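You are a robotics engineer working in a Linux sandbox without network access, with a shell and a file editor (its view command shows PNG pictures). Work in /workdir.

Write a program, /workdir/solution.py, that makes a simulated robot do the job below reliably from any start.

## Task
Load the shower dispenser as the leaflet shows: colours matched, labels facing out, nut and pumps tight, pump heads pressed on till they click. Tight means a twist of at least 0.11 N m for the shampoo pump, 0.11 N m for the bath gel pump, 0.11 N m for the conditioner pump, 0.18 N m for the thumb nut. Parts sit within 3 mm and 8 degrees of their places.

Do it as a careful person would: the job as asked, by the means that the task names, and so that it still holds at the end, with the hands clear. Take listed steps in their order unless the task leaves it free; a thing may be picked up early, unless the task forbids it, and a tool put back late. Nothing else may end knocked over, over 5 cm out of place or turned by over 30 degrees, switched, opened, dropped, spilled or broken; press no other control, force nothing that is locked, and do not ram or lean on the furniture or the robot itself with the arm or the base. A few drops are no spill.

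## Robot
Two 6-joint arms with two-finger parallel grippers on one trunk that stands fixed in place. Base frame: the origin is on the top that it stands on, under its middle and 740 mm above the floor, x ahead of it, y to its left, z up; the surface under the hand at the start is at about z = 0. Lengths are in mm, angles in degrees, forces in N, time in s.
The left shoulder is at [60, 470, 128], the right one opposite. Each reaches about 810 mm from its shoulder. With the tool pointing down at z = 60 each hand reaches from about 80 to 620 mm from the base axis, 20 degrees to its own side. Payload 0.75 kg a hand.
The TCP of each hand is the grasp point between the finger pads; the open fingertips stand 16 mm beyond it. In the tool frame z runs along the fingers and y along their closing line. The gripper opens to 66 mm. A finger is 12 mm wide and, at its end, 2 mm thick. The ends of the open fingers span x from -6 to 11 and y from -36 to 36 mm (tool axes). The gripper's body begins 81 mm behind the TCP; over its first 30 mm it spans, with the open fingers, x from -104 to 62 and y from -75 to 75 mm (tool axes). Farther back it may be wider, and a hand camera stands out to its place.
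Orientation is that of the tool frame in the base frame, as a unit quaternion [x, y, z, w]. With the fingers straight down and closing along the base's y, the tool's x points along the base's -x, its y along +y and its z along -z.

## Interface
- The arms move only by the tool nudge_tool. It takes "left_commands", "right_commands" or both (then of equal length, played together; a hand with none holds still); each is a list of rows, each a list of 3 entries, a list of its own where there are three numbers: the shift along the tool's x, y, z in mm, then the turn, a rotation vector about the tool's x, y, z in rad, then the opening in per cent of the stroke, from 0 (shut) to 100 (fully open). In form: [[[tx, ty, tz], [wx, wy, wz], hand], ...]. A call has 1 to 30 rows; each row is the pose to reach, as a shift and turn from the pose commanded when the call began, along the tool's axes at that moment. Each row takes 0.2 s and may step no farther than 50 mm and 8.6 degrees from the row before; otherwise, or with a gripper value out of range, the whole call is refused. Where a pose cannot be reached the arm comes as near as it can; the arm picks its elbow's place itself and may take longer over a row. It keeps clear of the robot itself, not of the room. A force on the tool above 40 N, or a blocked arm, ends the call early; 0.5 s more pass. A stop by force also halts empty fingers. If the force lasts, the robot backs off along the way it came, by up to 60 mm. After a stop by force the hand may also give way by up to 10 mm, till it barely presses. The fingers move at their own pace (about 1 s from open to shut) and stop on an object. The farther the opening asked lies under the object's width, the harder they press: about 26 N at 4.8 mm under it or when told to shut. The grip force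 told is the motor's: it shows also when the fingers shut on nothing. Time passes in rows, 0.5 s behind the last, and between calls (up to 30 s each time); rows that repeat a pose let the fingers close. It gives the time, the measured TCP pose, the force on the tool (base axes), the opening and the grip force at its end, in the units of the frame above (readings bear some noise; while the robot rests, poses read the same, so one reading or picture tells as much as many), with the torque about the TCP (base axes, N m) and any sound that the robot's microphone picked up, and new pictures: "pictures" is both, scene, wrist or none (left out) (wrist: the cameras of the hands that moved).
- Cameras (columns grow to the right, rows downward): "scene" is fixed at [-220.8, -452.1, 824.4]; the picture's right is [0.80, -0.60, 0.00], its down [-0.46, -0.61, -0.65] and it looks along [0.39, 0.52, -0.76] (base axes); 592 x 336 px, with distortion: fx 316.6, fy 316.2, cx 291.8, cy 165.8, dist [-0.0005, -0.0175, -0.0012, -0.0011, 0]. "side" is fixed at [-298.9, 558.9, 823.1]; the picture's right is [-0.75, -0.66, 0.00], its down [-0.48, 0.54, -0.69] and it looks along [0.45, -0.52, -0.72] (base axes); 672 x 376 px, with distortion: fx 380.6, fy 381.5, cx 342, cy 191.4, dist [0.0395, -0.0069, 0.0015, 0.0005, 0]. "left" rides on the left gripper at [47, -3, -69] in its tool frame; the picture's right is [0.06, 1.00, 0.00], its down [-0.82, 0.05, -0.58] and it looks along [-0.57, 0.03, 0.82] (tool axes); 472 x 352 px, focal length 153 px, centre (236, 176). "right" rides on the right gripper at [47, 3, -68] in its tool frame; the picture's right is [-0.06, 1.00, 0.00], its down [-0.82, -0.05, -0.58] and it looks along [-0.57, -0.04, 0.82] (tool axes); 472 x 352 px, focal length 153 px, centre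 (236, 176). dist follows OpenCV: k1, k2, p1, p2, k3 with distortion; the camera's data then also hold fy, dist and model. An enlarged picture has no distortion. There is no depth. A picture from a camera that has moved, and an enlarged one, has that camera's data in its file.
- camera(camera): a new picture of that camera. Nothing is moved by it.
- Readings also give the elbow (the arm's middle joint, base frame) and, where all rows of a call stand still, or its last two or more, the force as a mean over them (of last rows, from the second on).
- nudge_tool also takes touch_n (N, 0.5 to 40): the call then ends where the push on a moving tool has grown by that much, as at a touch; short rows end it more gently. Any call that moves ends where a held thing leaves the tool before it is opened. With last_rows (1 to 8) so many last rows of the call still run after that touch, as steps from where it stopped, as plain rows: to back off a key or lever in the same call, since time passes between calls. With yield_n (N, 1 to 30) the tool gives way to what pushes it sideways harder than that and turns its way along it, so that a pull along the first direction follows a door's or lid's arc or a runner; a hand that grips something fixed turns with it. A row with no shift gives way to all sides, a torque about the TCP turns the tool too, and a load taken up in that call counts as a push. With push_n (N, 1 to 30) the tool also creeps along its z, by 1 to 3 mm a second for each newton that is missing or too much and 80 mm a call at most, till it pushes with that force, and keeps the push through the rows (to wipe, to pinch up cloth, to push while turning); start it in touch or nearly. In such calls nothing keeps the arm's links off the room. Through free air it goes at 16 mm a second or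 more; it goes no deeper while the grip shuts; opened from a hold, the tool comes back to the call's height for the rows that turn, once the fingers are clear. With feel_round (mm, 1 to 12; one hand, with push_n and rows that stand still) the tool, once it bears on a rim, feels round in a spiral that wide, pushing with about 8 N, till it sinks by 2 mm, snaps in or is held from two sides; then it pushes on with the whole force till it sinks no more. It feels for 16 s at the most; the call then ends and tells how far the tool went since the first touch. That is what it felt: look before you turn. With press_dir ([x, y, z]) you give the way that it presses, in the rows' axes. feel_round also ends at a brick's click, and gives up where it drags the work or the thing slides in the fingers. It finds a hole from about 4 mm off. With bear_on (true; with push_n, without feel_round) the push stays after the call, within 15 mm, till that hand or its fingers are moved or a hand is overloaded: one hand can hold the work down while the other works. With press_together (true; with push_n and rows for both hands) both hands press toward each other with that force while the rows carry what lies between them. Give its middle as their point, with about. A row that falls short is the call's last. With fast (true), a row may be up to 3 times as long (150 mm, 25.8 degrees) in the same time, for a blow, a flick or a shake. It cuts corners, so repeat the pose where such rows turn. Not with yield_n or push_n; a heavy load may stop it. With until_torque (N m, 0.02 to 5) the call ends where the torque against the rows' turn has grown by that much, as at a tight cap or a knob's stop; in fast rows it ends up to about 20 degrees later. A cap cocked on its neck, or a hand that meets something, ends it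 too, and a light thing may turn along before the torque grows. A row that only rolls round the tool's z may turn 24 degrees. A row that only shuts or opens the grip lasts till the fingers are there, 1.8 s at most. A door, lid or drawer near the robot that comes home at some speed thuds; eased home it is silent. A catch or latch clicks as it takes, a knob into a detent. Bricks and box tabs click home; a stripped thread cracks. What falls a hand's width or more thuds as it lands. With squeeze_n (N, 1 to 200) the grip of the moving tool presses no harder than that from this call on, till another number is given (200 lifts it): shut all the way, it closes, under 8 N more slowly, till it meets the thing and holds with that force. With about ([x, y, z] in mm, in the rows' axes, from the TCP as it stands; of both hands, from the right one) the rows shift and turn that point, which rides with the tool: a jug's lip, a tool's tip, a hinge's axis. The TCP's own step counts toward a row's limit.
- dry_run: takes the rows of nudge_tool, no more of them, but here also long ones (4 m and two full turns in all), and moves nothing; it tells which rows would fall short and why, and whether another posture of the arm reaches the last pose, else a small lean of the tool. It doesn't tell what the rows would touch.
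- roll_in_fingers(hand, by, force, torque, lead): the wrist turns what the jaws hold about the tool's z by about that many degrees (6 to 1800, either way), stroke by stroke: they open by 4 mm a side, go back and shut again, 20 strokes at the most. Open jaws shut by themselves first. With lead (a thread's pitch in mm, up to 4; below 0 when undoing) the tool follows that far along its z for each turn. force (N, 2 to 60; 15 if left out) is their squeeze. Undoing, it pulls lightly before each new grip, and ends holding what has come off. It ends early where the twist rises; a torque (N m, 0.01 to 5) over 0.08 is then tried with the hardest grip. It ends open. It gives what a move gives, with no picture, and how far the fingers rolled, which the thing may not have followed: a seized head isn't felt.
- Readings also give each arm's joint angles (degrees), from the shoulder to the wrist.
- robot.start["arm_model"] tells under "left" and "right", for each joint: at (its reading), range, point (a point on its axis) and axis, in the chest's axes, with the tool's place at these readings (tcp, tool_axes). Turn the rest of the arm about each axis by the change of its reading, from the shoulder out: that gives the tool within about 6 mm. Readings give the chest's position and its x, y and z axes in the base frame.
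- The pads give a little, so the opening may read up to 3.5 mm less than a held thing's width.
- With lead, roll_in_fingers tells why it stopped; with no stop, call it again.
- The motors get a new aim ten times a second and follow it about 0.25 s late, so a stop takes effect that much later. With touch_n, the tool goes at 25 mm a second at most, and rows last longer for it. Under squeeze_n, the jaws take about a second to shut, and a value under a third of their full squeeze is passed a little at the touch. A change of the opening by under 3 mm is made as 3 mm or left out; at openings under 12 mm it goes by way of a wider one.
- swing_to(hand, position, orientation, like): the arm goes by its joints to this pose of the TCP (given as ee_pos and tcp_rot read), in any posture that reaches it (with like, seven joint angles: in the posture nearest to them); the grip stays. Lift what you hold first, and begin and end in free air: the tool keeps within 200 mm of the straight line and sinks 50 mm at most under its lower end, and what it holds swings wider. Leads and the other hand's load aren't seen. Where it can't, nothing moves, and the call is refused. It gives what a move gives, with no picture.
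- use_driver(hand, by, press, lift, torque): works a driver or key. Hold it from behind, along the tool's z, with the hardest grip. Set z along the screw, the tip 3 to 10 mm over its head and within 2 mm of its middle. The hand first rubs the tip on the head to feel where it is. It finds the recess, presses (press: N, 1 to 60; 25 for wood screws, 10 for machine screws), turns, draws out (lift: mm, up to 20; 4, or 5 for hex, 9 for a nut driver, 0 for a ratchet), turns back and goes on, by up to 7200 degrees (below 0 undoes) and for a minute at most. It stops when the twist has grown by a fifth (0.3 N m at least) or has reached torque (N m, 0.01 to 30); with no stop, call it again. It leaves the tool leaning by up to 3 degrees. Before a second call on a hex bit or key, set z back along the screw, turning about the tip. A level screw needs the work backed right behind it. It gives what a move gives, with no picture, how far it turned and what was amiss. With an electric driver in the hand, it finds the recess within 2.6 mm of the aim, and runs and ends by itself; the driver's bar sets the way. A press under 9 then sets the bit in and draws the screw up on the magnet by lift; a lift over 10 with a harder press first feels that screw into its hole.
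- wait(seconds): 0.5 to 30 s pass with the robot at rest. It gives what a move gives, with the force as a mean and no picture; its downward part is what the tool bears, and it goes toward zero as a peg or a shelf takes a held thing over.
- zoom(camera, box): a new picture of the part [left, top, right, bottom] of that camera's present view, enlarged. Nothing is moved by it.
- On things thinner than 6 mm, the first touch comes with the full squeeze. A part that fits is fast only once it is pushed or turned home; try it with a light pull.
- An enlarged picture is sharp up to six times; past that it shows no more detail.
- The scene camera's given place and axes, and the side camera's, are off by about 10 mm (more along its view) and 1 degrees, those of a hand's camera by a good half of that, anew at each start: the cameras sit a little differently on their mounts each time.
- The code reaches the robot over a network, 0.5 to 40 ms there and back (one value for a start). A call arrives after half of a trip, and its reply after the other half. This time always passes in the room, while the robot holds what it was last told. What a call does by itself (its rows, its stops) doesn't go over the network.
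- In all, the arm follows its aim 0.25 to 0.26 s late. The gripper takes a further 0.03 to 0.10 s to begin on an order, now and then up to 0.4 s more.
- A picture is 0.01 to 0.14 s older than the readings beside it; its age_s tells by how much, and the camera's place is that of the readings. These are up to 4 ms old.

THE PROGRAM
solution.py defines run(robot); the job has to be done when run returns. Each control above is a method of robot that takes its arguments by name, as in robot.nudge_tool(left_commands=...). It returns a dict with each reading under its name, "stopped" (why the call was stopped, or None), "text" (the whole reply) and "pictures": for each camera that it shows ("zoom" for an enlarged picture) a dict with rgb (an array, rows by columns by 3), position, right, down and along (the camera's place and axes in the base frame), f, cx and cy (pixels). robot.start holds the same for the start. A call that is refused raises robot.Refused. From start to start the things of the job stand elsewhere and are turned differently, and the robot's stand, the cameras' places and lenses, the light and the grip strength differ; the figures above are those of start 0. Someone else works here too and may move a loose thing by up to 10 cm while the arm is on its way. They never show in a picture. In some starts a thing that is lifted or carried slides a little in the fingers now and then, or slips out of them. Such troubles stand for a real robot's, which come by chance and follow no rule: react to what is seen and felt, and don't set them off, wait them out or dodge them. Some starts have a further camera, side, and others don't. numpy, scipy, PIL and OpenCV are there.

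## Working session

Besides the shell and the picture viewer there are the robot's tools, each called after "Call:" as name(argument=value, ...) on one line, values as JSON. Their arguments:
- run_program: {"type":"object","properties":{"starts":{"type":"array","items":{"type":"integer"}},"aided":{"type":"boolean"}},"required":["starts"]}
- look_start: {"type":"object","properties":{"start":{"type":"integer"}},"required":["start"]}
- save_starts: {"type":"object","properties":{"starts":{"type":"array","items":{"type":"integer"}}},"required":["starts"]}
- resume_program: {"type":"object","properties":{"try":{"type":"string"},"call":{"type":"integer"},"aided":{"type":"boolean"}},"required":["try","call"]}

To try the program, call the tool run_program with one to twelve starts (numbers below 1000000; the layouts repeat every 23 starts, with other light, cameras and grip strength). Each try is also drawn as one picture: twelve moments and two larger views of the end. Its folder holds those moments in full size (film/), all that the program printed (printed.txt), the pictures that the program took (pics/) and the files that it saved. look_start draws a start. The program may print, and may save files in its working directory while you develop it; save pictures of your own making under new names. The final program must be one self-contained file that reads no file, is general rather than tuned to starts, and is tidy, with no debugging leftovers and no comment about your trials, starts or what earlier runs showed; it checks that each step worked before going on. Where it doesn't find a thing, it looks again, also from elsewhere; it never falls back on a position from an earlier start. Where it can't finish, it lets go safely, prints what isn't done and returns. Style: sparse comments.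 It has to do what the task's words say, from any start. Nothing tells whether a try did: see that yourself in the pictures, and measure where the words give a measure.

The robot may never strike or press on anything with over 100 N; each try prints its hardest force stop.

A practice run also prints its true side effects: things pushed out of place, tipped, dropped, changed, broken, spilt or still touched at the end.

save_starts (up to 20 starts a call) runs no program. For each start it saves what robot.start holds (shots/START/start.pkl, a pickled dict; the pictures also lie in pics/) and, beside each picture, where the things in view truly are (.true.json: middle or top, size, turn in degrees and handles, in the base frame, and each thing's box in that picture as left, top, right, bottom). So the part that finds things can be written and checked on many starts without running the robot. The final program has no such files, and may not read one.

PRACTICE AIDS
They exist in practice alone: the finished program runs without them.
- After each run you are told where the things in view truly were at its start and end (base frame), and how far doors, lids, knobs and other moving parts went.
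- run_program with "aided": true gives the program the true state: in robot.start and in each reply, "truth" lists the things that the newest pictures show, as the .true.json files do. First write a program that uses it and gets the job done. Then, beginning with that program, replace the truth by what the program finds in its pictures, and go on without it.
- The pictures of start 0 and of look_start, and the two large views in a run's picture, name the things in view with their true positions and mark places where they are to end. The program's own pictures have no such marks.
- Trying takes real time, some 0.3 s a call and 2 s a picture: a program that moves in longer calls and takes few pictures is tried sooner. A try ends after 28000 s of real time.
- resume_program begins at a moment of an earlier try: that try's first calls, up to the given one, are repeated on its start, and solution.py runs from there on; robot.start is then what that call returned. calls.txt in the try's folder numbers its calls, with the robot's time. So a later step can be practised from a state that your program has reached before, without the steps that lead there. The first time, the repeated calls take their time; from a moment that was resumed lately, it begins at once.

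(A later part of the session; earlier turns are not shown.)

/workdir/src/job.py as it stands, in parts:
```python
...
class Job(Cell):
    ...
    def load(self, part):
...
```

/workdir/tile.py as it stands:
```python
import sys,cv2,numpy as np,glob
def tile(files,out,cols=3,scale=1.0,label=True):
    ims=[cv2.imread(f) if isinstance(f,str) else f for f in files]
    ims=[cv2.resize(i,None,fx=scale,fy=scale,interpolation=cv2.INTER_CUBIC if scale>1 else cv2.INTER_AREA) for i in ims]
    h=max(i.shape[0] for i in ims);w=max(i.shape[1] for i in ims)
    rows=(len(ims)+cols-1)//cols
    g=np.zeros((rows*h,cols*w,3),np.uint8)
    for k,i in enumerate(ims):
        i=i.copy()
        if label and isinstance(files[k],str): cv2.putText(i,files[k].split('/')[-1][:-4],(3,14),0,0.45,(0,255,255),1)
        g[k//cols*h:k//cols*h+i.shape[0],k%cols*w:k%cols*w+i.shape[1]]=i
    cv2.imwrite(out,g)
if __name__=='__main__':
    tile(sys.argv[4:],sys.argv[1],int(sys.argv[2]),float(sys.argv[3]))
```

```bash
cd /workdir; cat src/vis.py src/shapes.py
```

```text
from geo import *


# ---------------------------------------------------------------- shapes

class Solid:
    """Convex piece. It hides what is behind it; with rim, its outline is an edge."""

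    def __init__(self, points, rim=True):
        self.points, self.rim = np.asarray(points, float), rim
        self.planes = np.unique(ConvexHull(self.points).equations.round(4), axis=0)
        self.mid = (self.points.min(0) + self.points.max(0)) / 2
        self.radius = norm(self.points - self.mid, axis=1).max()

    def crossed(self, eye, P, grow):
        """Where the rays from the eye (0) to the points (1) enter it; inf if they miss."""
        out = np.full(len(P), np.inf)
        d = P - eye
        near = norm(np.cross(d, self.mid - eye), axis=1) < (self.radius + grow + 1) * norm(d, axis=1)
        if near.any():
            rate = d[near] @ self.planes[:, :3].T
            t = (grow - self.planes[:, :3] @ eye - self.planes[:, 3]) / np.where(abs(rate) < 1e-9, 1e-9, rate)
            enter, leave = np.where(rate < -1e-9, t, 0).max(1), np.where(rate >= -1e-9, t, np.inf).min(1)
            out[near] = np.where(enter < leave, enter, np.inf)
        return out


class Shape:
    """Convex pieces and sharp edges; an edge is (from, to, normal of each face, outline only). A plate may have holes."""

    def __init__(self, solids, edges=(), holes=()):
        self.solids, self.holes = solids, holes
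        self.edges = np.array([np.hstack(e) for e in edges]).reshape(-1, 13)
        self.points = np.vstack([s.points for s in solids])

    def distance(self, P, within=30):
        """At most the distance of each point from the shape; below zero inside it."""
        out = np.full(len(P), np.inf)
        for s in self.solids:
            d = norm(P - s.mid, axis=1) - s.radius
            near = d < within
            d[near] = np.maximum(d[near], (P[near] @ s.planes[:, :3].T + s.planes[:, 3]).max(1))
            out = np.minimum(out, d)
        return out

    def cloud(self, count, near=-np.inf, far=0.0):
        """Scattered points at a distance between near and far."""
        pad = np.array([far, far, 0])
        P = np.random.default_rng(0).uniform(self.points.min(0) - pad, self.points.max(0) + pad, (20 * count, 3))
        d = self.distance(P)
        return P[(d > near) & (d < far)][:count]


def ring(r, z, at=(0, 0), n=32):
    a = np.arange(n) * 2 * np.pi / n
    r = r * (1 + np.pi ** 2 / 3 / n ** 2)
    return np.c_[at[0] + r * np.cos(a), at[1] + r * np.sin(a), np.full(n, z)]


def oblong(x0, x1, y0, y1, z, r=0.0):
    a = np.linspace(0, np.pi / 2, 4 if r else 1)
    corners = [(x1 - r, y1 - r), (x0 + r, y1 - r), (x0 + r, y0 + r), (x1 - r, y0 + r)]
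    return np.array([(x + r * np.cos(b), y + r * np.sin(b), z)
                     for k, (x, y) in enumerate(corners) for b in a + k * np.pi / 2])


def turned(profile, at=(0, 0), rim=True):
    return Solid(np.vstack([ring(r, z, at) for r, z in profile]), rim)


def block(x0, x1, y0, y1, z0, z1, r=0.0, rim=True):
    return Solid(np.vstack([oblong(x0, x1, y0, y1, z, r) for z in (z0, z1)]), rim)


def border(loop, first=(0, 1), second=(1, 0), outline=False):
    """Edges of a level loop (anticlockwise); each face's normal is given as (outward, up)."""
    edges = []
    for a, b in zip(loop, np.roll(loop, -1, 0)):
        out = np.cross(b - a, [0, 0, 1]) / norm(b - a)
        edges.append((a, b, *(n[0] * out + [0, 0, n[1]] for n in (first, second)), outline))
    return edges


class Thing:
    def __init__(self, shape, T, tint=None):
        self.shape, self.T, self.tint = shape, T, tint

    def at(self, T):
        return Thing(self.shape, T, self.tint)

    def corners(self):
        return apply(self.T, self.shape.points)

    def hides(self, eye, P, grow):
        Ti = inv(self.T)
        eye, P = apply(Ti, eye), apply(Ti, P)
        hidden = np.min([s.crossed(eye, P, grow) for s in self.shape.solids], 0) < 1
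        for at, r in self.shape.holes:
            t = np.minimum((np.unique(self.shape.points[:, 2])[:, None] - eye[2]) / np.minimum(P[:, 2] - eye[2], -1e-3), 1)
            hidden &= (norm(eye[:2] + t[..., None] * (P - eye)[:, :2] - at, axis=2) > r - grow).any(0)
        return hidden

    def distance(self, P):
        return self.shape.distance(apply(inv(self.T), P)).min()


# ---------------------------------------------------------------- pictures

COLOURS = {'green': 'shampoo', 'orange': 'bath gel', 'pink': 'conditioner'}


def table_colour(images):
    """Log red/green, green/blue and brightness of the commonest light colour."""
    c = np.log(np.concatenate([cv2.blur(np.float32(im), (3, 3))[:150:2, ::2].reshape(-1, 3) for im in images]) + 4)
    c = np.c_[c[:, 0] - c[:, 1], c[:, 1] - c[:, 2], c.max(1)]
    c = c[c[:, 2] > np.percentile(c[:, 2], 45)]
    usual = np.median(c, 0)
    return np.median(c[norm(c[:, :2] - usual[:2], axis=1) < 0.08], 0)


def edge_field(rgb, blur):
    """Edge directions as doubled angles, so that dark-to-light and light-to-dark add up."""
    grey = np.log(cv2.GaussianBlur(rgb.mean(2), (0, 0), 0.7) + 25)
    g = cv2.Sobel(grey, cv2.CV_32F, 1, 0) + 1j * cv2.Sobel(grey, cv2.CV_32F, 0, 1)
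    g = g * g / (abs(g) ** 2 + 0.1)
    return cv2.GaussianBlur(np.float32(np.dstack([g.real, g.imag])), (0, 0), blur)


class Picture:
    def __init__(self, data, table=(0.07, 0.19, 4.9)):
        self.rgb = np.asarray(data['rgb'], np.float32)
        self.h, self.w = self.rgb.shape[:2]
        self.f, self.centre = data['f'], np.array([data['cx'], data['cy']]) - 0.5
        self.T = pose(data['position'], Rotation.from_matrix(np.c_[data['right'], data['down'], data['along']]).as_matrix())
        self.table, self.masks = table, {}

    @property
    def eye(self):
        return self.T[:3, 3]

    def project(self, P):
        c = apply(inv(self.T), P)
        return self.centre + self.f * c[..., :2] / np.maximum(c[..., 2:], 1)

    def ray(self, uv):
        uv = (np.asarray(uv, float) - self.centre) / self.f
        return np.concatenate([uv, np.ones_like(uv[..., :1])], -1) @ self.T[:3, :3].T

    def on_level(self, uv, z):
        d = self.ray(uv)
        return self.eye + d * (z - self.eye[2]) / np.minimum(d[..., 2:], -1e-3)

    def inside(self, uv, margin=2):
        return (uv >= margin).all(-1) & (uv[..., 0] < self.w - 1 - margin) & (uv[..., 1] < self.h - 1 - margin)

    def sample(self, image, uv):
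        uv = np.asarray(uv, np.float32)
        return cv2.remap(image, uv[..., 0], uv[..., 1], cv2.INTER_LINEAR, borderMode=cv2.BORDER_REPLICATE)

    def chroma(self):
        """Log red/green, green/blue and brightness, each against the table's."""
        if 'chroma' not in self.masks:
            c = np.log(cv2.GaussianBlur(self.rgb, (0, 0), 0.8) + 4)
            self.masks['chroma'] = (c[..., 0] - c[..., 1] - float(self.table[0]), c[..., 1] - c[..., 2] - float(self.table[1]),
                                    c.max(2) - float(self.table[2]))
        return self.masks['chroma']

    def mask(self, tint):
        if tint not in self.masks:
            a, b, light = self.chroma()
            redder = a - 0.28 * np.minimum(b, 1)
            self.masks[tint] = np.float32({
                'green': lambda: ramp(0.35 * b - a, 0.06, 0.3) * ramp(-a, 0, 0.06) * ramp(b, -0.05, 0.1),
                'orange': lambda: ramp(a + 0.35 * b, 0.1, 0.6) * ramp(b, 0, 0.12) * ramp(redder, 0, 0.08),
                'pink': lambda: ramp(a, 0.08, 0.3) * ramp(0.3 * a - b, 0, 0.1),
                'brass': lambda: ramp(b, 0.15, 0.55) * ramp(a, -0.05, 0) * ramp(-redder, -0.09, -0.02),
                'wood': lambda: ramp(a, 0.06, 0.15) * ramp(b, 0.05, 0.15) * ramp(-b, -0.6, -0.4),
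                'black': lambda: 0.45 * ramp(-light, 0.3, 1.6) * ramp(-b, -0.6, -0.4) + 0.55 * ramp(-np.hypot(a, b + 0.15), -0.5, -0.3)
                * np.maximum(ramp(-b, 0.04, 0.13) * ramp(-a, -0.12, -0.05) * ramp(-light, 0, 0.4), ramp(-light, 1, 1.4)),
            }[tint]())
        return self.masks[tint]


# ---------------------------------------------------------------- fitting shapes to pictures

def outline(thing, pic, others=(), step=4.0):
    """Visible edge points of a thing, their normals in the picture, and which border on the background."""
    shape, eye = thing.shape, apply(inv(thing.T), pic.eye)
    e = shape.edges
    first, second = (((eye - e[:, :3]) * e[:, k:k + 3]).sum(1) > 0 for k in (6, 9))
    keep = np.where(e[:, 12] > 0, first != second, first | second)
    A, B, outer = [e[keep, :3]], [e[keep, 3:6]], [e[keep, 12] > 0]
    away = [e[keep, 6:9] + e[keep, 9:12]]
    for s in shape.solids:
        P = apply(thing.T, s.points)
        if s.rim and ((P - pic.eye) @ pic.T[:3, 2]).min() > 5:
            loop = s.points[cv2.convexHull(np.float32(pic.project(P)), returnPoints=False)[:, 0]]
            A, B = A + [loop], B + [np.roll(loop, -1, 0)]
            outer, away = outer + [np.ones(len(loop), bool)], away + [(loop + B[-1]) / 2 - s.mid]
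    A, B, outer, away = (np.concatenate(x) for x in (A, B, outer, away))
    a, b = pic.project(apply(thing.T, A)), pic.project(apply(thing.T, B))
    length = np.minimum(norm(b - a, axis=1), 900)
    ends = np.cumsum(length)
    if not len(ends) or ends[-1] < 2 * step:
        return np.zeros((0, 3)), np.zeros((0, 2)), np.zeros(0, bool)
    along = np.arange(step / 2, ends[-1], step)
    i = np.searchsorted(ends, along)
    Q = B[i] + (A[i] - B[i]) * ((ends[i] - along) / length[i])[:, None]
    P = apply(thing.T, Q)
    uv = pic.project(P)
    normal = (b - a)[i][:, ::-1] * [1, -1] / norm((b - a)[i], axis=1)[:, None]
    side = (pic.project(apply(thing.T, Q + 0.01 * away[i])) - uv) * normal
    normal *= np.where(side.sum(1) < 0, -1, 1)[:, None]
    ok = pic.inside(uv, 4) & ((P - pic.eye) @ pic.T[:3, 2] > 10)
    P, Q, normal, outer = P[ok], Q[ok], normal[ok], outer[i][ok]
    ok = np.ones(len(P), bool)
    if len(P) and not shape.holes:
        enter = np.min([s.crossed(eye, Q, -0.3) for s in shape.solids], 0)
        ok, outer = enter > 1, outer & np.isinf(enter)
    for other in others:
        if ok.any():
            ok[ok] = ~other.hides(pic.eye, P[ok], 0.7)
        if ok.any() and thing.tint in COLOURS and other.tint == thing.tint:
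            outer = outer & ~other.hides(pic.eye, 4 * P - 3 * pic.eye, 0)
    return P[ok], normal[ok], outer[ok]


def pixel_rates(pic, P, pivot):
    """Change of each point's pixel with a shift and turn about the pivot: n x 2 x 6."""
    c = apply(inv(pic.T), P)
    R = pic.T[:3, :3].T
    G = pic.f / c[:, 2, None, None] * (R[None, :2] - (c[:, :2] / c[:, 2:])[:, :, None] * R[None, 2:])
    return np.concatenate([G, np.cross((P - pivot)[:, None], G)], 2)


def edge_peaks(pic, uv, normal, outer, tint, reach):
    """The likeliest edges across each point: their offsets and weights, n x 4."""
    s = np.arange(-reach - 1, reach + 1.01, 0.5)
    line = uv[:, None] + s[None, :, None] * normal[:, None]
    along = normal[:, None, ::-1] * [1, -1]
    c = sum(pic.sample(pic.rgb, line + k * along) for k in (-1.3, 0, 1.3)) / 3
    c = cv2.GaussianBlur(c, (7, 1), 1.0)
    g = norm(c[:, 2:] - c[:, :-2], axis=2)
    lo, mid, hi = g[:, :-2], g[:, 1:-1], g[:, 2:]
    s = s[2:-2]
    contrast = mid / (30 + c[:, 2:-2].mean(2))
    weight = ramp(contrast, 0.025, 0.16) * (mid > lo) * (mid >= hi)
    if tint:
        within, beyond = (pic.sample(pic.mask(tint), line[:, 2:-2] + k * normal[:, None]) for k in (-2.5, 2.5))
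        ends = 2 * ramp(within - beyond, 0.05, 0.45) * (1 - 0.7 * ramp(beyond, 0.45, 0.85))
        weight = weight * (0.03 + np.where(outer[:, None], ends, 0.6 * np.maximum(within, beyond)))
    offset = s + 0.25 * (hi - lo) / np.maximum(2 * mid - lo - hi, 1e-3)
    best = np.argsort(-weight * np.exp(-0.5 * (s / reach) ** 2), 1)[:, :4]
    return np.take_along_axis(offset, best, 1), np.take_along_axis(weight, best, 1)


class Fit:
    """move: correction of the things; cov: its covariance at the pivot; share: part of the edges found."""

    def __init__(self, x, pivot, cov, info, share, count):
        self.x, self.pivot, self.cov, self.info, self.share, self.count = x, pivot, cov, info, share, count
        self.move = motion(x, pivot)


def rough_fit(things, pics, cov, pivot, others=(), tries=300):
    """Search the whole spread for the move that best lays the outlines round their colour."""
    rng = np.random.default_rng(0)
    x, scatter = np.zeros(6), np.linalg.cholesky(cov)
    prior, best = np.linalg.inv(cov), 0.0
    for stage in range(4):
        trials = x + np.vstack([np.zeros(6), rng.normal(size=(tries, 6)) @ scatter.T])
        R = Rotation.from_rotvec(trials[:, 3:]).as_matrix()
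        score, count = np.zeros(len(trials)), 0
        D = motion(x, pivot)
        for pic in pics:
            for thing in things:
                P, normal, outer = outline(thing.at(D @ thing.T), pic, others, 5.0)
                keep = np.flatnonzero(outer | (thing.tint is None))
                keep = keep[::1 + len(keep) // 160]
                if len(keep) < 5:
                    continue
                P, normal = apply(inv(D), P[keep]), normal[keep]
                uv = pic.project((P - pivot) @ R.transpose(0, 2, 1) + pivot + trials[:, None, :3])
                blur = float(np.clip(0.3 * norm(uv.std(0), axis=1).mean(), 1.2, 0.25 * norm(uv[0].std(0)) + 1.2))
                if thing.tint:
                    m = cv2.GaussianBlur(pic.mask(thing.tint), (0, 0), blur)
                    score += (pic.sample(m, uv - 1.5 * blur * normal) - pic.sample(m, uv + 1.5 * blur * normal)).sum(1)
                else:
                    doubled = np.c_[normal[:, 0] ** 2 - normal[:, 1] ** 2, 2 * normal.prod(1)]
                    score += 2 * (pic.sample(edge_field(pic.rgb, 0.5 * blur), uv) * doubled).sum((1, 2))
                count += len(keep)
        if not count:
            return np.zeros(6), 0.0
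        score = score / count - 0.004 * ((trials @ prior) * trials).sum(1)
        elite = trials[np.argsort(-score)[:12]]
        x, best = elite[:3].mean(0) if stage else elite[0], score.max()
        scatter = np.linalg.cholesky(0.8 * np.cov(elite.T) + 0.12 * scatter @ scatter.T)
    return x, best


def fit(things, pics, cov, pivot=None, others=(), rough=False, width=None):
    """Move a rigid group of things so that its edges lie on those in the pictures."""
    pivot = things[0].T[:3, 3].copy() if pivot is None else np.asarray(pivot, float)
    x = rough_fit(things, pics, cov, pivot, others)[0] if rough else np.zeros(6)
    prior = np.linalg.inv(cov)
    info, share, count = np.zeros((6, 6)), 0.0, 0
    for stage in range(3):
        D = motion(x, pivot)
        group = [t.at(D @ t.T) for t in things]
        rows = []
        for pic in pics:
            for t in group:
                P, normal, outer = outline(t, pic, [o for o in group if o is not t] + list(others))
                if len(P):
                    J = np.einsum('nk,nkj->nj', normal, pixel_rates(pic, P, pivot + x[:3]))
                    if width is None:
                        width = 3.0 if rough else float(np.clip(np.sqrt(((J @ cov) * J).sum(1)).mean(), 1.5, 12))
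                    rows.append((J, *edge_peaks(pic, pic.project(P), normal, outer, t.tint, int(2.5 * width) + 2)))
        if not rows:
            return Fit(np.zeros(6), pivot, cov, np.zeros((6, 6)), 0.0, 0)
        J, offset, weight = (np.concatenate(v) for v in zip(*rows))
        count, dx = len(J), np.zeros(6)
        last = max(1.0, 0.45 * width) if stage < 2 else 0.8
        for sigma in np.geomspace(width, last, 8):
            miss = offset - (J @ dx)[:, None]
            w = weight * np.exp(-0.5 * (miss / sigma) ** 2)
            w = w / (w.sum(1, keepdims=True) + 0.08) / (1 + count / 150)
            info = (J.T * w.sum(1)) @ J
            dx += np.linalg.solve(info + prior, J.T @ (w * miss).sum(1) - prior @ (x + dx))
        share = float((((abs(offset - (J @ dx)[:, None]) < 1.5) * weight).max(1) > 0.1).mean())
        x = np.r_[x[:3] + dx[:3], rotvec(rot(dx[3:]) @ rot(x[3:]))]
        width = max(1.3, last)
    return Fit(x, pivot, np.linalg.inv(info + prior), info, share, count)


def refit(things, pics, near, wide, pivot, others):
    """Fit things that are most likely near their given pose, but may have moved."""
    close = fit(things, pics, near, pivot, others)
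    far = close if close.share > 0.92 else fit(things, pics, wide, pivot, others, True)
    return far if far.share > close.share + 0.06 else close


def fit_apart(things, pics, cov, pivot, others):
    """Fit things to pictures whose cameras are each a little off; gives the move and the share of edges found."""
    fits = [fit(things, [pic], cov, pivot, [pic.fingers, *others], True) for pic in pics]
    W = [f.share ** 4 * np.linalg.solve(np.eye(6) + f.info @ spread(2, 2, 0.5, 0.5), f.info) for f in fits]
    x = np.linalg.solve(sum(W) + 0.01 * np.linalg.inv(cov), sum(w @ f.x for w, f in zip(W, fits)))
    return motion(x, pivot), sum(f.share * f.count for f in fits) / (sum(f.count for f in fits) + 20)
from vis import *


# ---------------------------------------------------------------- the parts

PITCH, FLOOR, RIM, SHOULDER, NECK, STUD_X, STUD_TOP, RACK_TOP = 60.0, 8.0, 34.8, 105.5, 126.0, 52.0, 129.0, 112.3


def hole(r, z, at=(0, 0), outline=False):
    return border(ring(r, z, at, 24), (0, 1), (-1, 0), outline)


def underside(*radii):
    return [edge for r in radii for edge in border(ring(r, 0, n=24), (0, -1), (0, -1))]


def base_shape():
    """Origin under the middle pocket; the post stands at +x."""
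    wide, long, top, rim, bore, low = 28.0, 88.1, RIM, 23.7, 22.0, RIM - 2.5
    solids = [block(-33, 69.1, -109.7, 109.7, 2, 9, 1), turned([(8.9, 9), (8.9, 113.5)], (STUD_X, 0)),
              turned([(2.8, 113.5), (2.8, STUD_TOP - 0.6), (2.2, STUD_TOP)], (STUD_X, 0))]
    solids += [turned([(4, 9), (4, 10.3)], (x, y)) for x in (-24.8, 60) for y in (-100.3, 100.3)]
    walls = [(bore, wide, 3 - long, long - 3), (3 - wide, wide - 3, PITCH + bore, long), (-wide, wide, bore, PITCH - bore)]
    for s in 1, -1:
        for box, bevel in zip(walls, (rim - bore) * np.array([[1, 0, 0, 0], [0, 0, 1, 0], [0, 0, 1, -1]])):
            solids.append(Solid(np.vstack([oblong(*box, FLOOR), oblong(*box, low), oblong(*(box + bevel), top)]) * [s, s, 1], False))
    edges = border(ring(8.9, 113.5, (STUD_X, 0))) + border(ring(2.5, STUD_TOP, (STUD_X, 0), 12)) + border(oblong(-wide, wide, -long, long, top, 5))
    for y in -PITCH, 0, PITCH:
        edges += border(oblong(-rim, rim, y - rim, y + rim, top, 2), (0, 1), (-0.8, 0.6))
        edges += border(oblong(-bore, bore, y - bore, y + bore, low, 1.5), (-0.8, 0.6), (-1, 0))
    return Shape(solids, edges)


def bottle_shape():
    """The label is on the -x face."""
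    levels = [(0, 1), (1, 0), (101, 0), (103.7, 0.75), (105.7, 2.8), (106.5, 5.6)]
    body = Solid(np.vstack([oblong(i - 21, 21 - i, i - 21, 21 - i, z, max(4.2 - i, 0.5)) for z, i in levels]))
    label = [np.array([-21.05, y, z]) for y, z in ((-16.3, 38.7), (16.3, 38.7), (16.3, 92.3), (-16.3, 92.3))]
    return Shape([body, turned([(11.7, 106.5), (11.7, NECK - 0.7), (11.2, NECK)])],
                 hole(8.9, NECK) + [(a, b, [-1, 0, 0], [-1, 0, 0], False) for a, b in zip(label, label[1:] + label[:1])])


def yoke_shape():
    """Origin under the middle hole; the tab points to +x."""
    tab = np.array([[20, -20, 5], [64, -11.9, 5], [64, 11.9, 5], [20, 20, 5]])
    loop = np.vstack([oblong(-20, 20, -88, 88, 5, 7.8), tab])
    edges = border(loop, outline=True) + border(loop - [0, 0, 5], (0, -1), (1, 0), True)
    holes = [((0, y), 12.85) for y in (-PITCH, 0, PITCH)] + [((STUD_X, 0), 3.8)]
    for at, r in holes:
        edges += hole(r, 5, at, True) + border(ring(r, 0, at, 24), (0, -1), (-1, 0), True)
    return Shape([block(-20, 20, -88, 88, 0, 5, 7.8, False), Solid(np.vstack([tab, tab - [0, 0, 5]]), False)], edges, holes)


def head_shape():
    """The spout points to -x."""
    spout = [(x, y, z) for x, i in ((-10, 0), (-33, 0), (-34.2, 1)) for y, z, _ in oblong(i - 3.9, 3.9 - i, 13 + i, 19.9 - i, 0, 1.5 - i)]
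    return Shape([turned([(12.1, 12.4), (12.6, 12.9), (12.6, 19), (10.6, 21)]), turned([(9.5, 0), (9.5, 12.4)]), Solid(spout)],
                 border(ring(10.6, 21), (0, 1), (0.7, 0.7)) + underside(5.6, 9.4))


def finger_shape(opening):
    """Both fingers, in the tool frame."""
    solids, edges = [], []
    for s in 1, -1:
        tip, knuckle, root = ([np.array([2.4 + x, s * (opening / 2 + y), z]) for x, y in ((a, near), (b, far), (-b, far), (-a, near))]
                              for a, b, near, far, z in ((5.06, 5.06, 0, 1.5, 16), (16, 11.2, 3.07, 14.6, -14), (27, 20, 3.07, 22, -42)))
        solids += [Solid(tip + knuckle, False), Solid(knuckle + root + [p - [0, 0, 28] for p in root], False)]
        inner, outer, front = [0, -s, 0], [0, s, 0.3], [1, 0, 0.3]
        edges += [(tip[1], knuckle[1], front, outer, True), (tip[0], tip[1], front, [0, 0, 1], True),
                  (tip[0], tip[3], inner, [0, 0, 1], True), (tip[3], knuckle[3], inner, [-1, 0, 0.3], True),
                  (tip[0], knuckle[0], inner, front, True)]
    return Shape(solids, edges)


BASE, BOTTLE, YOKE, HEAD = base_shape(), bottle_shape(), yoke_shape(), head_shape()
NUT = Shape([turned([(12.8, 5.2), (13.2, 5.7), (13.2, 14.7), (13, 15)]), turned([(7, 0), (7, 5.2)])],
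            hole(3.3, 15) + border(ring(13, 15)) + underside(3.3, 6.9))
COLLAR = Shape([turned([(15.5, 0), (15.6, 16.4), (14.58, 17.6)])], border(ring(14.58, 17.6), (0, 1), (0.7, 0.7)))
STEM = Shape([turned([(4.06, 17.6), (4.06, 34.7), (3.03, 35.7)]), turned([(7.54, -18.3), (7.54, 0)]), turned([(2.47, -102.3), (2.47, -18.3)])],
             border(ring(3.03, 35.7, n=16), (0, 1), (0.7, 0.7)))
RACK = Shape([block(-21.4, 21.4, -89, 89, 96, RACK_TOP, 1), block(-26, 26, -104, 104, 0, 3, 1)]
             + [block(-19.6, 19.6, y - 3.6, y + 3.6, 3, 96) for y in (-85.5, 85.5)],
             border(oblong(-21.4, 21.4, -89, 89, RACK_TOP)) + border(oblong(-26, 26, -104, 104, 3)))
HAND_BODY = [block(-20, 20, -72, 72, -92, -70), block(-32, 22, -30, 30, -200, -92),
             block(-110, -30, -22, 22, -145, -95), block(40, 62, -8, 8, -86, -63)]
STAND = Shape([turned([(48, 0), (48, 25), (25, 60), (25, 110)]), Solid(np.vstack([ring(26, 90), ring(30, 600, (-177, 0))]))]
              + [turned(p, (60, y)) for y in (-470, 470) for p in ([(100, 0), (100, 8)], [(62, 0), (62, 165)])])
SHUNNED = Shape([turned([(106, 0), (106, 10), (84, 60), (84, 125), (72, 165)], (60, y)) for y in (-470, 470)])
BEHIND = Shape([Solid([(x, y, z) for x, z in ((150, 0), (285, 270), (500, 270), (500, 0)) for y in (-450, 450)])])


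def skin(solids, step):
    """Points along the edges of convex pieces."""
    P = []
    for s in solids:
        for a, b in {tuple(sorted(e)) for f in ConvexHull(s.points).simplices for e in zip(f, np.roll(f, 1))}:
            P.append(np.linspace(s.points[a], s.points[b], 2 + int(norm(s.points[a] - s.points[b]) / step)))
    P = np.vstack(P)
    return P[np.unique((P / step * 2).round(), axis=0, return_index=True)[1]]


@functools.lru_cache
def hand_points(opening):
    fingers = finger_shape(opening).solids
    return np.vstack([skin(fingers[::2], 6), skin(fingers[1::2], 14), skin(HAND_BODY, 20)])
```

```bash
cd /workdir; cat tmp/fits.py; python tmp/fits.py 048_start45 110 112 113 119
```

```text
import sys,cv2,numpy as np; sys.path[:0]=['.']
run=sys.argv[1]; ims=[]
for n in sys.argv[2:]:
    im=cv2.imread(f'runs/{run}/fits/{int(n):03d}.jpg')
    for k in range(0,im.shape[1],472):
        x=im[:,k:k+472].copy(); cv2.putText(x,n,(3,14),0,.5,(0,255,255),1); ims.append(x)
from tile import tile
tile(ims,'tmp/a.png',3)
```

View /workdir/tmp/a.png

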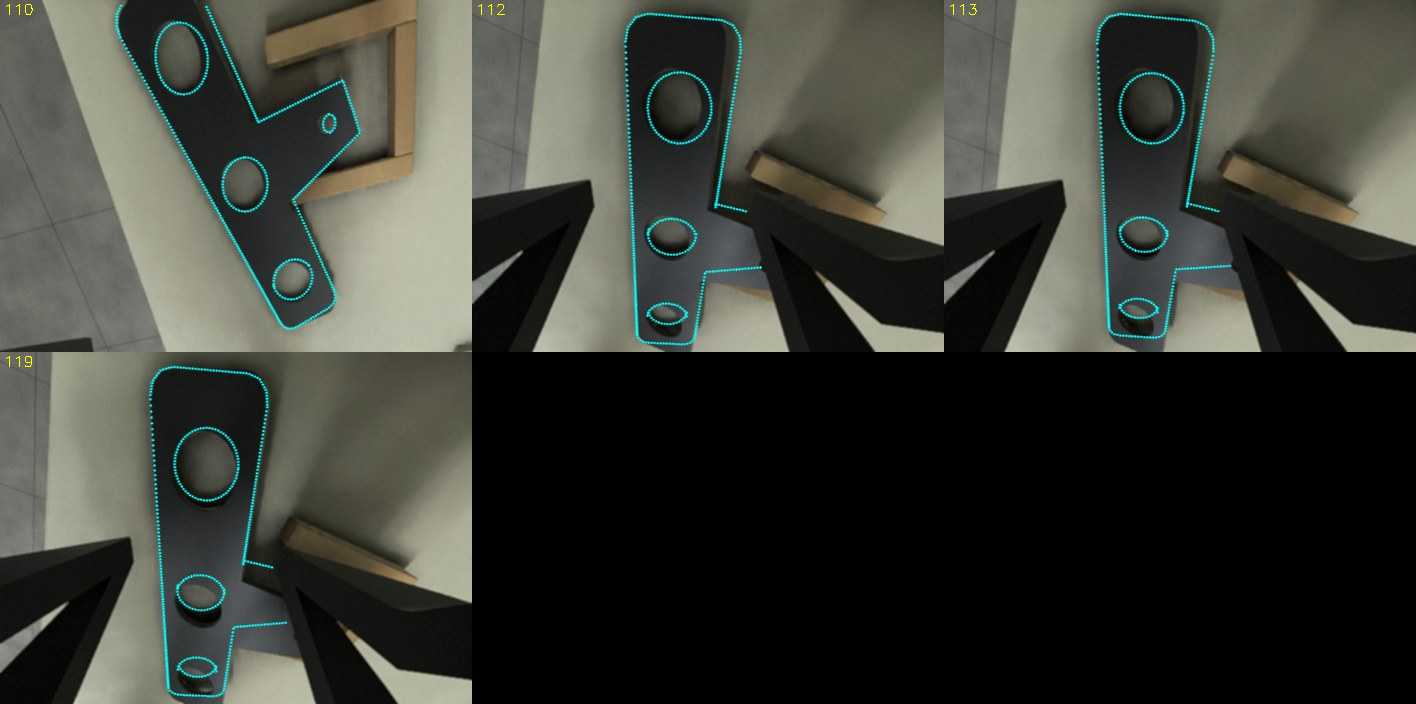

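```bash
cd /workdir; ls runs/048_start45 | head -30; grep -n 'yoke' runs/048_start45/log.txt | head -20; ls shots | head -50; python - <<'E'
import json,glob
for s in range(23):
    for f in glob.glob(f'shots/{s}/pics/*scene.true.json'):
        d=json.load(open(f))
        d=d if isinstance(d,list) else d.get('things',d)
        for t in d:
            if 'yoke' in str(t.get('name','')): print(s,{k:v for k,v in t.items() if k!='box'})
E
```

```text
calls.pkl
calls.txt
ck_bottle_green.pkl
ck_bottle_orange.pkl
ck_bottle_pink.pkl
ck_survey.pkl
film
film.png
fits
log.txt
pics
printed.txt
solution.py
50:  91  71.4   < spot yoke T([ -6.7 245.3   7.2] y19 l0)
253: 275 201.7 > do yoke
254: 275 201.7   > load yoke
255: 275 201.7     > bring yoke
256: 275 201.7       > inspect yoke
262: 282 207.0       > take left yoke {T([-0.  28.6 16. ] y90 l180), 40, 14, T([0. 0. 0.] y0 l0)}
266: 286 210.3   > recover yoke the yoke is not where it was
268: 288 212.3   > load yoke
269: 288 212.3     > bring yoke
273: 300 220.2       < spot yoke T([ -6.9 244.5   6.3] y19 l0)
274: 300 220.2       > inspect yoke
280: 308 222.8       > take left yoke {T([-0.  28.6 16. ] y90 l180), 40, 14, T([0. 0. 0.] y0 l0)}
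287: 314 227.2   > recover yoke the yoke is not where it was
289: 316 229.4   > load yoke
290: 316 229.4     > bring yoke
294: 328 237.2       < spot yoke T([ -7.1 244.3   5.9] y19 l0)
295: 328 237.2       > inspect yoke
301: 336 239.8       > take left yoke {T([ 0.  33.5 16. ] y90 l160), 40, 14, T([0. 0. 0.] y0 l0)}
305: 340 243.4   > recover yoke the yoke is not where it was
307: 342 245.4 == put off yoke
0
1
10
11
12
13
14
15
16
17
18
19
2
20
21
22
23
24
25
3
4
5
6
7
8
9
0 {'name': 'locking yoke', 'centre': [20.0, 231.0, 3.0], 'size': [176.0, 84.0, 5.0], 'yaw': -62.0, 'tilt': 0, 'foot_top_z': [0.0, 5.0]}
1 {'name': 'locking yoke', 'centre': [53.0, 175.0, 17.0], 'size': [176.0, 84.0, 5.0], 'yaw': -95.0, 'tilt': 9, 'foot_top_z': [0.0, 35.0]}
2 {'name': 'locking yoke', 'centre': [5.0, 183.0, 13.0], 'size': [176.0, 84.0, 5.0], 'yaw': -99.0, 'tilt': 14, 'foot_top_z': [0.0, 26.0]}
3 {'name': 'locking yoke', 'centre': [50.0, 251.0, 16.0], 'size': [176.0, 84.0, 5.0], 'yaw': -84.0, 'tilt': 8, 'foot_top_z': [0.0, 32.0]}
4 {'name': 'locking yoke', 'centre': [63.0, 221.0, 17.0], 'size': [176.0, 84.0, 5.0], 'yaw': -64.0, 'tilt': 0, 'foot_top_z': [14.0, 19.0]}
5 {'name': 'locking yoke', 'centre': [62.0, 183.0, 3.0], 'size': [176.0, 84.0, 5.0], 'yaw': -88.0, 'tilt': 0, 'foot_top_z': [0.0, 5.0]}
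6 {'name': 'locking yoke', 'centre': [25.0, 191.0, 3.0], 'size': [176.0, 84.0, 5.0], 'yaw': -63.0, 'tilt': 0, 'foot_top_z': [0.0, 5.0]}
7 {'name': 'locking yoke', 'centre': [-6.0, 184.0, 11.0], 'size': [176.0, 84.0, 5.0], 'yaw': -94.0, 'tilt': 12, 'foot_top_z': [0.0, 22.0]}
8 {'name': 'locking yoke', 'centre': [36.0, 170.0, 17.0], 'size': [176.0, 84.0, 5.0], 'yaw': -92.0, 'tilt': 9, 'foot_top_z': [-1.0, 34.0]}
9 {'name': 'locking yoke', 'centre': [106.0, 265.0, 13.0], 'size': [176.0, 84.0, 5.0], 'yaw': -89.0, 'tilt': 14, 'foot_top_z': [0.0, 26.0]}
10 {'name': 'locking yoke', 'centre': [231.0, -340.0, 17.0], 'size': [176.0, 84.0, 5.0], 'yaw': 82.0, 'tilt': 0, 'foot_top_z': [14.0, 19.0]}
11 {'name': 'locking yoke', 'centre': [77.0, 168.0, 16.0], 'size': [176.0, 84.0, 5.0], 'yaw': -92.0, 'tilt': 9, 'foot_top_z': [0.0, 31.0]}
12 {'name': 'locking yoke', 'centre': [50.0, 246.0, 18.0], 'size': [176.0, 84.0, 5.0], 'yaw': -75.0, 'tilt': 11, 'foot_top_z': [-1.0, 37.0]}
13 {'name': 'locking yoke', 'centre': [55.0, 218.0, 17.0], 'size': [176.0, 84.0, 5.0], 'yaw': -82.0, 'tilt': 0, 'foot_top_z': [14.0, 19.0]}
14 {'name': 'locking yoke', 'centre': [60.0, 182.0, 17.0], 'size': [176.0, 84.0, 5.0], 'yaw': -91.0, 'tilt': 0, 'foot_top_z': [14.0, 19.0]}
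15 {'name': 'locking yoke', 'centre': [78.0, 170.0, 16.0], 'size': [176.0, 84.0, 5.0], 'yaw': -89.0, 'tilt': 9, 'foot_top_z': [0.0, 32.0]}
16 {'name': 'locking yoke', 'centre': [104.0, 207.0, 13.0], 'size': [176.0, 84.0, 5.0], 'yaw': -92.0, 'tilt': 14, 'foot_top_z': [0.0, 26.0]}
17 {'name': 'locking yoke', 'centre': [7.0, 172.0, 13.0], 'size': [176.0, 84.0, 5.0], 'yaw': -79.0, 'tilt': 15, 'foot_top_z': [0.0, 26.0]}
18 {'name': 'locking yoke', 'centre': [134.0, 179.0, 3.0], 'size': [176.0, 84.0, 5.0], 'yaw': -89.0, 'tilt': 0, 'foot_top_z': [0.0, 5.0]}
19 {'name': 'locking yoke', 'centre': [-20.0, 211.0, 3.0], 'size': [176.0, 84.0, 5.0], 'yaw': -90.0, 'tilt': 0, 'foot_top_z': [0.0, 5.0]}
20 {'name': 'locking yoke', 'centre': [108.0, 167.0, 11.0], 'size': [176.0, 84.0, 5.0], 'yaw': -93.0, 'tilt': 12, 'foot_top_z': [-9.0, 32.0]}
21 {'name': 'locking yoke', 'centre': [13.0, 192.0, 3.0], 'size': [176.0, 84.0, 5.0], 'yaw': -71.0, 'tilt': 0, 'foot_top_z': [0.0, 5.0]}
22 {'name': 'locking yoke', 'centre': [17.0, 247.0, 19.0], 'size': [176.0, 84.0, 5.0], 'yaw': -71.0, 'tilt': 23, 'foot_top_z': [0.0, 37.0]}
```

```bash
cd /workdir; cat src/find.py src/dev.py
```

```text
from calib import *


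# ---------------------------------------------------------------- finding things

def contrast(thing, pic, others=()):
    """How well the thing's colour fills its outline and ends there."""
    P, normal, outer = outline(thing, pic, [pic.fingers, *others], 1.5)
    if outer.sum() < 8:
        return None
    uv, normal, m = pic.project(P[outer])[None], normal[outer], pic.mask(thing.tint)
    reach = max(1.5, 0.14 * norm(uv[0].std(0)))
    return float((pic.sample(m, uv - reach * normal) - pic.sample(m, uv + reach * normal)).mean())


def in_view(pic, P, others=()):
    ok = pic.inside(pic.project(P), 5)
    for other in [pic.fingers, *others]:
        if ok.any():
            ok[ok] = ~other.hides(pic.eye, P[ok], 2)
    return ok


def candidates(thing, rest, pics, others):
    """Poses, resting so, that put the thing on a patch of its colour in most pictures."""
    P = apply(rest, thing.shape.cloud(70))
    core, size = P.mean(0), np.sqrt(2 * P.var(0).sum())
    spots = []
    for pic in pics:
        _, _, stats, middles = cv2.connectedComponentsWithStats(np.uint8(pic.mask(thing.tint) > 0.42))
        p = pic.on_level(middles[1:], core[2])
        area = stats[1:, 4] / (pic.f * size / np.maximum((p - pic.eye) @ pic.T[:3, 2], 1)) ** 2
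        p = p[(area > 0.2) & (area < 6) & (norm(p - pic.eye, axis=1) < 650) & (stats[1:, 4] > 5)]
        spots += list(p[in_view(pic, p, others)])
    if not spots:
        return
    spots, count = np.array(spots), len(P)
    P = np.vstack([P, apply(rest, thing.shape.cloud(50, 12, 24))])
    turns = np.array([rz(a) for a in rad(np.arange(0, 360, 15))])
    Q = spots[:, None, None] + ((P - core) @ turns.transpose(0, 2, 1))[None]
    cover, seen = np.zeros(Q.shape[:2]), np.full(len(spots), 0.7)
    for pic in pics:
        weight = in_view(pic, spots, others) * (350 / np.maximum(norm(spots - pic.eye, axis=1), 350)) ** 3
        m = pic.sample(pic.mask(thing.tint), pic.project(Q).reshape(len(spots), -1, 2)).reshape(Q.shape[:3])
        cover, seen = cover + weight[:, None] * (m[..., :count].mean(2) - 0.8 * m[..., count:].mean(2)), seen + weight
    cover /= seen[:, None]
    for _ in range(4):
        i, k = np.unravel_index(cover.argmax(), cover.shape)
        if cover[i, k] > 0.08:
            yield pose(spots[i] - turns[k] @ core, turns[k]) @ rest, spots[i], size
        cover[norm(spots - spots[i], axis=1) < size] = 0


def detect(thing, rest, pics, others, allowed):
    """The likeliest pose of a thing that rests so, and a score for it (0 to 1)."""
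    best = None, 0.0
    for T, spot, size in candidates(thing, rest, pics, others):
        near = sorted((p for p in pics if in_view(p, spot[None], others)[0]), key=lambda p: norm(p.eye - spot))[:4]
        x, _ = rough_fit([thing.at(T)], near, spread(3 + size / 6, 2, 0.3, 14), spot, others, 200)
        T = motion(x, spot) @ T
        scores = [c for c in (contrast(thing.at(T), p, others) for p in near) if c is not None]
        score = sum(scores) / (len(scores) + 0.5)
        if score > best[1] and allowed(T):
            best = T, score
    return best


def evidence(thing, pic, P, others, backdrop):
    """How much of the thing's colour shows at the points (n x m x 3), and where nothing else can hide or feign it."""
    span = np.ptp(thing.shape.points, axis=0).max() * pic.f / min(350, norm(pic.eye - P.mean((0, 1))))
    closed = cv2.morphologyEx(pic.mask(thing.tint), cv2.MORPH_CLOSE, cv2.getStructuringElement(cv2.MORPH_ELLIPSE, (int(0.15 * span) * 2 + 1,) * 2))
    uv = pic.project(P)
    shown, valid = pic.sample(closed, uv), pic.inside(uv)
    valid[valid] = in_view(pic, P[valid], others)
    for other in backdrop:
        valid[valid] = ~other.hides(pic.eye, pic.on_level(uv[valid], 0), 4)
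    return shown, valid


def patches(thing, pics, grid, others, backdrop):
    """Middles of the places in a lattice where most pictures show the thing's colour; likeliest first."""
    span, total, seen = np.ptp(thing.shape.points, axis=0).max(), 0, 0.7
    for pic in pics:
        shown, valid = evidence(thing, pic, grid, others, backdrop)
        weight = valid * (350 / np.maximum(norm(grid - pic.eye, axis=2), 350)) ** 3
        total, seen = total + weight * ramp(shown, 0.3, 0.8), seen + weight
    spots, score = grid[total > 1.05], (total / seen)[total > 1.05]
    while len(spots) and score.max() > 0.3:
        near = norm(spots - spots[score.argmax()], axis=1) < span + 10
        yield np.average(spots[near], 0, np.maximum(score[near] - 0.75 * score.max(), 0))
        score[near] = 0


def postures(thing, pics, middle, spins, others, backdrop):
    """Poses near a middle, of any slant and unlike each other, whose shadow pictures match the thing's colour best."""
    shape = thing.shape
    core, cell = shape.cloud(70).mean(0), norm(np.ptp(shape.points, axis=0)) / 44
    turns = np.array([rz(a) @ ry(b) @ rz(c) for b in rad(range(0, 181, 12)) for c in spins
                      for a in np.linspace(0, 2 * np.pi, 1 + int(29 * np.sin(b)), endpoint=False)])
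    score, pull, hold = np.zeros(len(turns)), np.zeros((len(turns), 3)), 0.01 * np.eye(3)
    for pic in pics:
        axes = np.linalg.svd((middle - pic.eye)[None])[2][1:]
        way, cells = (middle - pic.eye) / norm(middle - pic.eye) ** 2, np.dstack(np.mgrid[-40:41, -40:41][::-1])
        shown, valid = evidence(thing, pic, middle + cell * cells @ axes, others, backdrop)
        field, hold = np.float32((shown - 0.55) * valid), hold + axes.T @ axes
        for k, R in enumerate(turns):
            shadow = np.zeros((57, 57), np.float32)
            for P in ((s.points - core) @ R.T for s in shape.solids):
                uv = P @ axes.T / (1 + P @ way)[:, None] / cell
                cv2.fillConvexPoly(shadow, cv2.convexHull(np.int32(16 * (0.98 * uv + 28))), 1, shift=4)
            _, best, _, at = cv2.minMaxLoc(cv2.matchTemplate(field, shadow, cv2.TM_CCORR))
            score[k], pull[k] = score[k] + best, pull[k] + cell * (np.array(at) - 12) @ axes
    for _ in range(6):
        k = score.argmax()
        yield pose(middle + np.linalg.solve(hold, pull[k]) - turns[k] @ core, turns[k])
        score[((turns * turns[k]).sum(1)[:, 2 * (len(spins) == 1):] > 0.85).all(1)] = -np.inf
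import sys,os,time,pickle,json,traceback
import job,cell,find,calib,vis
from job import *
from devvis import draw
np.set_printoptions(suppress=True,linewidth=220,precision=2)
class Proxy:
    def __init__(s,robot,n=0): s._r=robot; s.start=robot.start; s.Refused=robot.Refused; s.n=n; s.t=0; s.truth={}; s.spent=0; s.calls=[]
    def __getattr__(s,n):
        f=getattr(s._r,n)
        def g(**k):
            s.n+=1; t0=time.time(); r=f(**k); s.spent+=time.time()-t0; s.t=r.get('time_s',s.t)
            for t in r.get('truth') or []: s.truth[t['name']]=t
            txt=r.get('text',''); s.calls.append((s.n,n,k,{a:b for a,b in r.items() if a not in('pictures','truth')}))
            extra=[l for l in txt.split('\n') if l and not l.startswith(('left','right','time','chest','picture','Picture'))]
            if n not in('zoom','camera') and (r.get('stopped') or (n!='dry_run' and 'out of reach' in txt) or 'sound' in txt or 'heard' in txt): log('  !',n,str(r.get('stopped'))[:90],[e for e in extra if not e.startswith('stopped')])
            return r
        return g
LOG=None; ROBOT=None; DEPTH=[0]; NP=[0]; SAVE=True; CK=True
def log(*a):
    global LOG
    if LOG is None: LOG=open('log.txt','w')
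    print('%4d %5.1f'%(ROBOT.n,ROBOT.t)+'  '*DEPTH[0],*a,file=LOG,flush=True)
def G(g): return '[%s | %s]'%(' '.join('%.1f'%v for v in g[:3]),' '.join('%.1f'%v for v in deg(g[3:])))
_fit=vis.fit
def tfit(things,pics,cov,pivot=None,others=(),rough=False,width=None):
    f=_fit(things,pics,cov,pivot,others,rough,width); NP[0]+=1; who=sys._getframe(1).f_code.co_name; who=sys._getframe(2).f_code.co_name if who=='refit' else who
    log('fit#%d'%NP[0],who,things[0].tint,'R' if rough else '','%.2f n%d'%(f.share,f.count),G(f.x),'sd',G(np.sqrt(np.diag(f.cov))))
    if SAVE:
        os.makedirs('fits',exist_ok=True)
        cv2.imwrite('fits/%03d.jpg'%NP[0],np.hstack([draw(p,[t.at(f.move@t.T) for t in things],others,1) for p in pics]),[1,88])
        if SAVE>1: pickle.dump(([(t.T,t.tint,t.shape) for t in things],[(np.uint8(p.rgb),p.T,p.f,p.centre,p.table) for p in pics],cov,pivot,[(o.T,o.tint,o.shape) for o in others],rough,f.x),open('fits/%03d.pkl'%NP[0],'wb'))
    return f
for m in(job,cell,find,calib,vis): m.fit=tfit
def show(x):
    if isinstance(x,(Part,Arm)): return x.name
    if isinstance(x,np.ndarray): return 'T(%s y%.0f l%.0f)'%(x[:3,3].round(1),deg(heading(x)),lean(x)) if x.shape==(4,4) else G(x) if x.shape==(6,) else str(x) if x.size<8 else '..'
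    if isinstance(x,SimpleNamespace): return '{'+', '.join(show(v) for v in list(vars(x).values())[:4])+'}'
    if isinstance(x,(tuple,list)): return '('+', '.join(show(v) for v in x[:4])+')'
    return '%.1f'%x if isinstance(x,float) else str(x)[:90] if isinstance(x,(str,int,bool,np.bool_,type(None),Exception)) else '..'
def trace(cls,name,after=None,head=True):
    f=getattr(cls,name)
    def g(self,*a,**k):
        if head: log('>',name,*map(show,a))
        DEPTH[0]+=head
        try: r=f(self,*a,**k)
        finally: DEPTH[0]-=head
        if after: log('<',name,after(self,r,*a,**k))
        return r
    setattr(cls,name,g)
SKIP='work_off use route things nearest gaps stance seat tour base go look visit spot see_base park steps note mate dispenser label_signs plan regrip view locate room height screw_grip bear on_table free_spots stroke surroundings close_ups searches'.split()
for c in(Cell,Job):
    for n in list(vars(c)):
        if callable(vars(c)[n]) and not n.startswith('_') and n not in SKIP: trace(c,n,(lambda s,r,*a,**k:show(r)) if n in('plan_to_seat','slide_in','press','draw_up','screw','relay','make_out','lay_down') else None,n not in('home','look_in_hand','plan_to_seat'))
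trace(Job,'home',lambda s,r,arm,*a,**k:'miss '+G(arm.miss(r,arm.hold[:3,3]))+' hold '+show(arm.hold)+' op %.1f'%arm.opening,False)
trace(Cell,'spot',lambda s,r,p,*a,**k:p.name+' '+show(p.T),False)
trace(Cell,'go',lambda s,r,arm,goal,*a,**k:arm.name+' '+show(goal)+' q%s'%deg(arm.q).round(),False)
trace(Arm,'settle',lambda s,r,goal,point=(0,0,0),*a,**k:str(r)+' '+G(s.miss(goal,point)),False)
trace(Arm,'set_opening',lambda s,r,o:'%.1f -> %.1f %.0fN'%(o,s.opening,s.squeeze),False)
_correct=Arm.correct
def correct(s,goal,point=(0,0,0),*a,**k):
    e,q0,s0,a0=s.miss(goal,point),s.motors.copy(),s.strain(),s.aim.copy(); r=_correct(s,goal,point,*a,**k)
    if FINELOG: log('   fine',G(e),'want',deg(s.want),'got',deg(s.motors-q0),'s0',deg(s0),'s1',deg(s.strain()))
    return r
Arm.correct=correct; FINELOG=True
def truth(j,*names):
    j.robot.camera(camera='scene')
    for n,t in j.robot.truth.items():
        if any(k in n for k in names): log('TRUTH',n,t['centre'],'yaw',t['yaw']+90,'tilt',t['tilt'],t['foot_top_z'],{k:v for k,v in t.items() if k not in('name','centre','yaw','tilt','foot_top_z','box','size')})
def note(j,part,*a):
    arm=j.active
    t=[t for n,t in j.robot.truth.items() if part and n.endswith(part.name)]
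    log('note',sys._getframe(1).f_code.co_name,*[np.round(np.asarray(x,float),2) for x in a],'tq',arm.reply[arm.name+'_torque'][2],'tw %.2f'%arm.twist,'F',arm.reply[arm.name+'_ft_force'],*(t and (t[0]['centre'],t[0]['foot_top_z'],t[0]['yaw']+90,t[0]['tilt'])))
Job.note=note
def attach(j,robot):
    j.robot=robot
    for a in j.arms: a.robot=robot
def checkpoint(j,name):
    r=j.robot; attach(j,None)
    for p in j.shots+[q for x in j.parts.values() for q in x.shots]: p.masks={}
    for v in j.calib.views: v[0].masks={}
    try: pickle.dump((j,r.n),open(f'ck_{name}.pkl','wb'))
    finally: attach(j,r)
    log('== checkpoint',name,'call',r.n)
def begin(robot,resume=None,at=None):
    global ROBOT
    if resume:
        j,n=pickle.load(open(resume,'rb')); ROBOT=Proxy(robot,n); attach(j,ROBOT)
        for p in j.parts.values(): p.kind=KINDS[p.sort]; p.shape=p.kind.whole; p.tried=getattr(p,'tried',[])
        if at: ROBOT.n=at
        for a in j.arms: a.read(robot.start)
        return j
    ROBOT=Proxy(robot); return Job(ROBOT)

JOBS=[]; _do=Job.do
def do(j,p):
    r=_do(j,p)
    if r: j.done.append(p); log('== done',p.name); CK and checkpoint(j,p.sort+'_'+p.tint)
    else: log('== put off',p.name)
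    return r
Job.do=do
def main(robot,resume=None,at=None,only=None):
    t0=time.time(); j=begin(robot,resume,at); out='ok'
    try:
        if not resume: j.survey(); j.order=j.steps(); j.done=[]; CK and checkpoint(j,'survey')
        left=[p for p in j.order if p not in j.done and not(only and p.sort not in only)]; JOBS.append(j)
        while left:
            try: j.work_off(left)
            except Trouble as e:
                p=left.pop(0); log('== FAILED',p.name,e); print('FAILED',p.name)
                if p.sort in('bottle','yoke'): raise
                if p.sort=='pump' and j.parts['head',p.tint] in left: left.remove(j.parts['head',p.tint])
                j.withdraw()
        j.park(j.active)
    except Exception: log(traceback.format_exc()); out=traceback.format_exc()[-200:]
    pickle.dump(j.robot.calls,open('calls.pkl','wb'))
    print(out,'real',round(time.time()-t0),'in calls',round(j.robot.spent),time.strftime('%H:%M:%S',time.gmtime(t0)))


DROPS={}
_send=Arm.send
def send(s,aims,grip=None,**k):
    left=DROPS.get(s.held.name) if s.held else None
    if left and s.grip==0 and grip is None:
        if left[0]>=len(aims): left[0]-=len(aims)
        else:
            n=left.pop(0); aims=list(aims[:n+3])[:30]; aims+= [aims[-1]]*max(0,n+3-len(aims)); rows=s.rows(aims)
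            for r in rows[s.name+'_commands'][n:]: r[2]=min(100,(s.opening+6)/.66)
            s.read(s.robot.nudge_tool(**rows)); s.aim=np.array(aims[-1]); _send(s,[s.aim]*2,0); s.lose_aim()
            s.reply['stopped']='injected drop'; log('!! drop',s.held.name,show(s.T@s.hold)); return False
    return _send(s,aims,grip,**k)
Arm.send=send
def true_of(j,part):
    n={'bottle':f'square {part.name}','pump':part.name,'head':part.name.replace('head','pump head'),'yoke':'locking yoke','nut':'thumb nut'}[part.sort]
    t=j.robot.truth.get(n); return t and dict(c=t['centre'],tilt=t['tilt'],yaw=t['yaw']+90,z=t['foot_top_z'])
MID={'bottle':[0,0,63],'pump':[0,0,-33.3],'head':[-10.6,0,10.5],'yoke':[22,0,2.5],'nut':[0,0,7.5]}
def strip(p): return dict(rgb=np.uint8(p.rgb),T=p.T,f=p.f,centre=p.centre,table=p.table,tool=p.tool,opening=p.opening)
_patches=cell.patches; NS=[0]; JOB=[None,None]
_sur=Cell.surroundings
def sur(j,part): JOB[:]=j,part; return _sur(j,part)
Cell.surroundings=sur
def patches_(thing,pics,grid,*a):
    j,part=JOB; NS[0]+=1; os.makedirs('sets',exist_ok=True)
    pickle.dump(dict(key=(part.sort,part.tint),pics=[strip(p) for p in pics],low=grid[0,0],high=grid[-1,-1],step=grid[0,1,2]-grid[0,0,2],base=j.calib.base,truth=true_of(j,part),
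        parts={k:p.T for k,p in j.parts.items() if p is not part},fixed=[t.T for t in j.fixed]),open('sets/%03d.pkl'%NS[0],'wb'))
    out=list(itertools.islice(_patches(thing,pics,grid,*a),3)); log('patches #%d'%NS[0],part.name,np.round(out).tolist(),'truth',true_of(j,part)); return iter(out)
cell.patches=patches_
trace(Cell,'make_out',lambda s,r,p,*m:'%s mid %s truth %s'%(show(p.T),r and apply(p.T,MID[p.sort]).round(),true_of(s,p)),False)

_ls=Part.lacks_spout
def ls(p,T,pic,others):
    if p.sort=='head':
        P=apply(T,np.linspace([-17,0,16.5],[-31,0,16.5],8)); P=P[in_view(pic,P,others)]
        log('spout',p.tint,len(P),'%.2f'%(pic.sample(pic.mask(p.tint),pic.project(P)[None]).mean() if len(P) else -1))
    return _ls(p,T,pic,others)
Part.lacks_spout=ls
```

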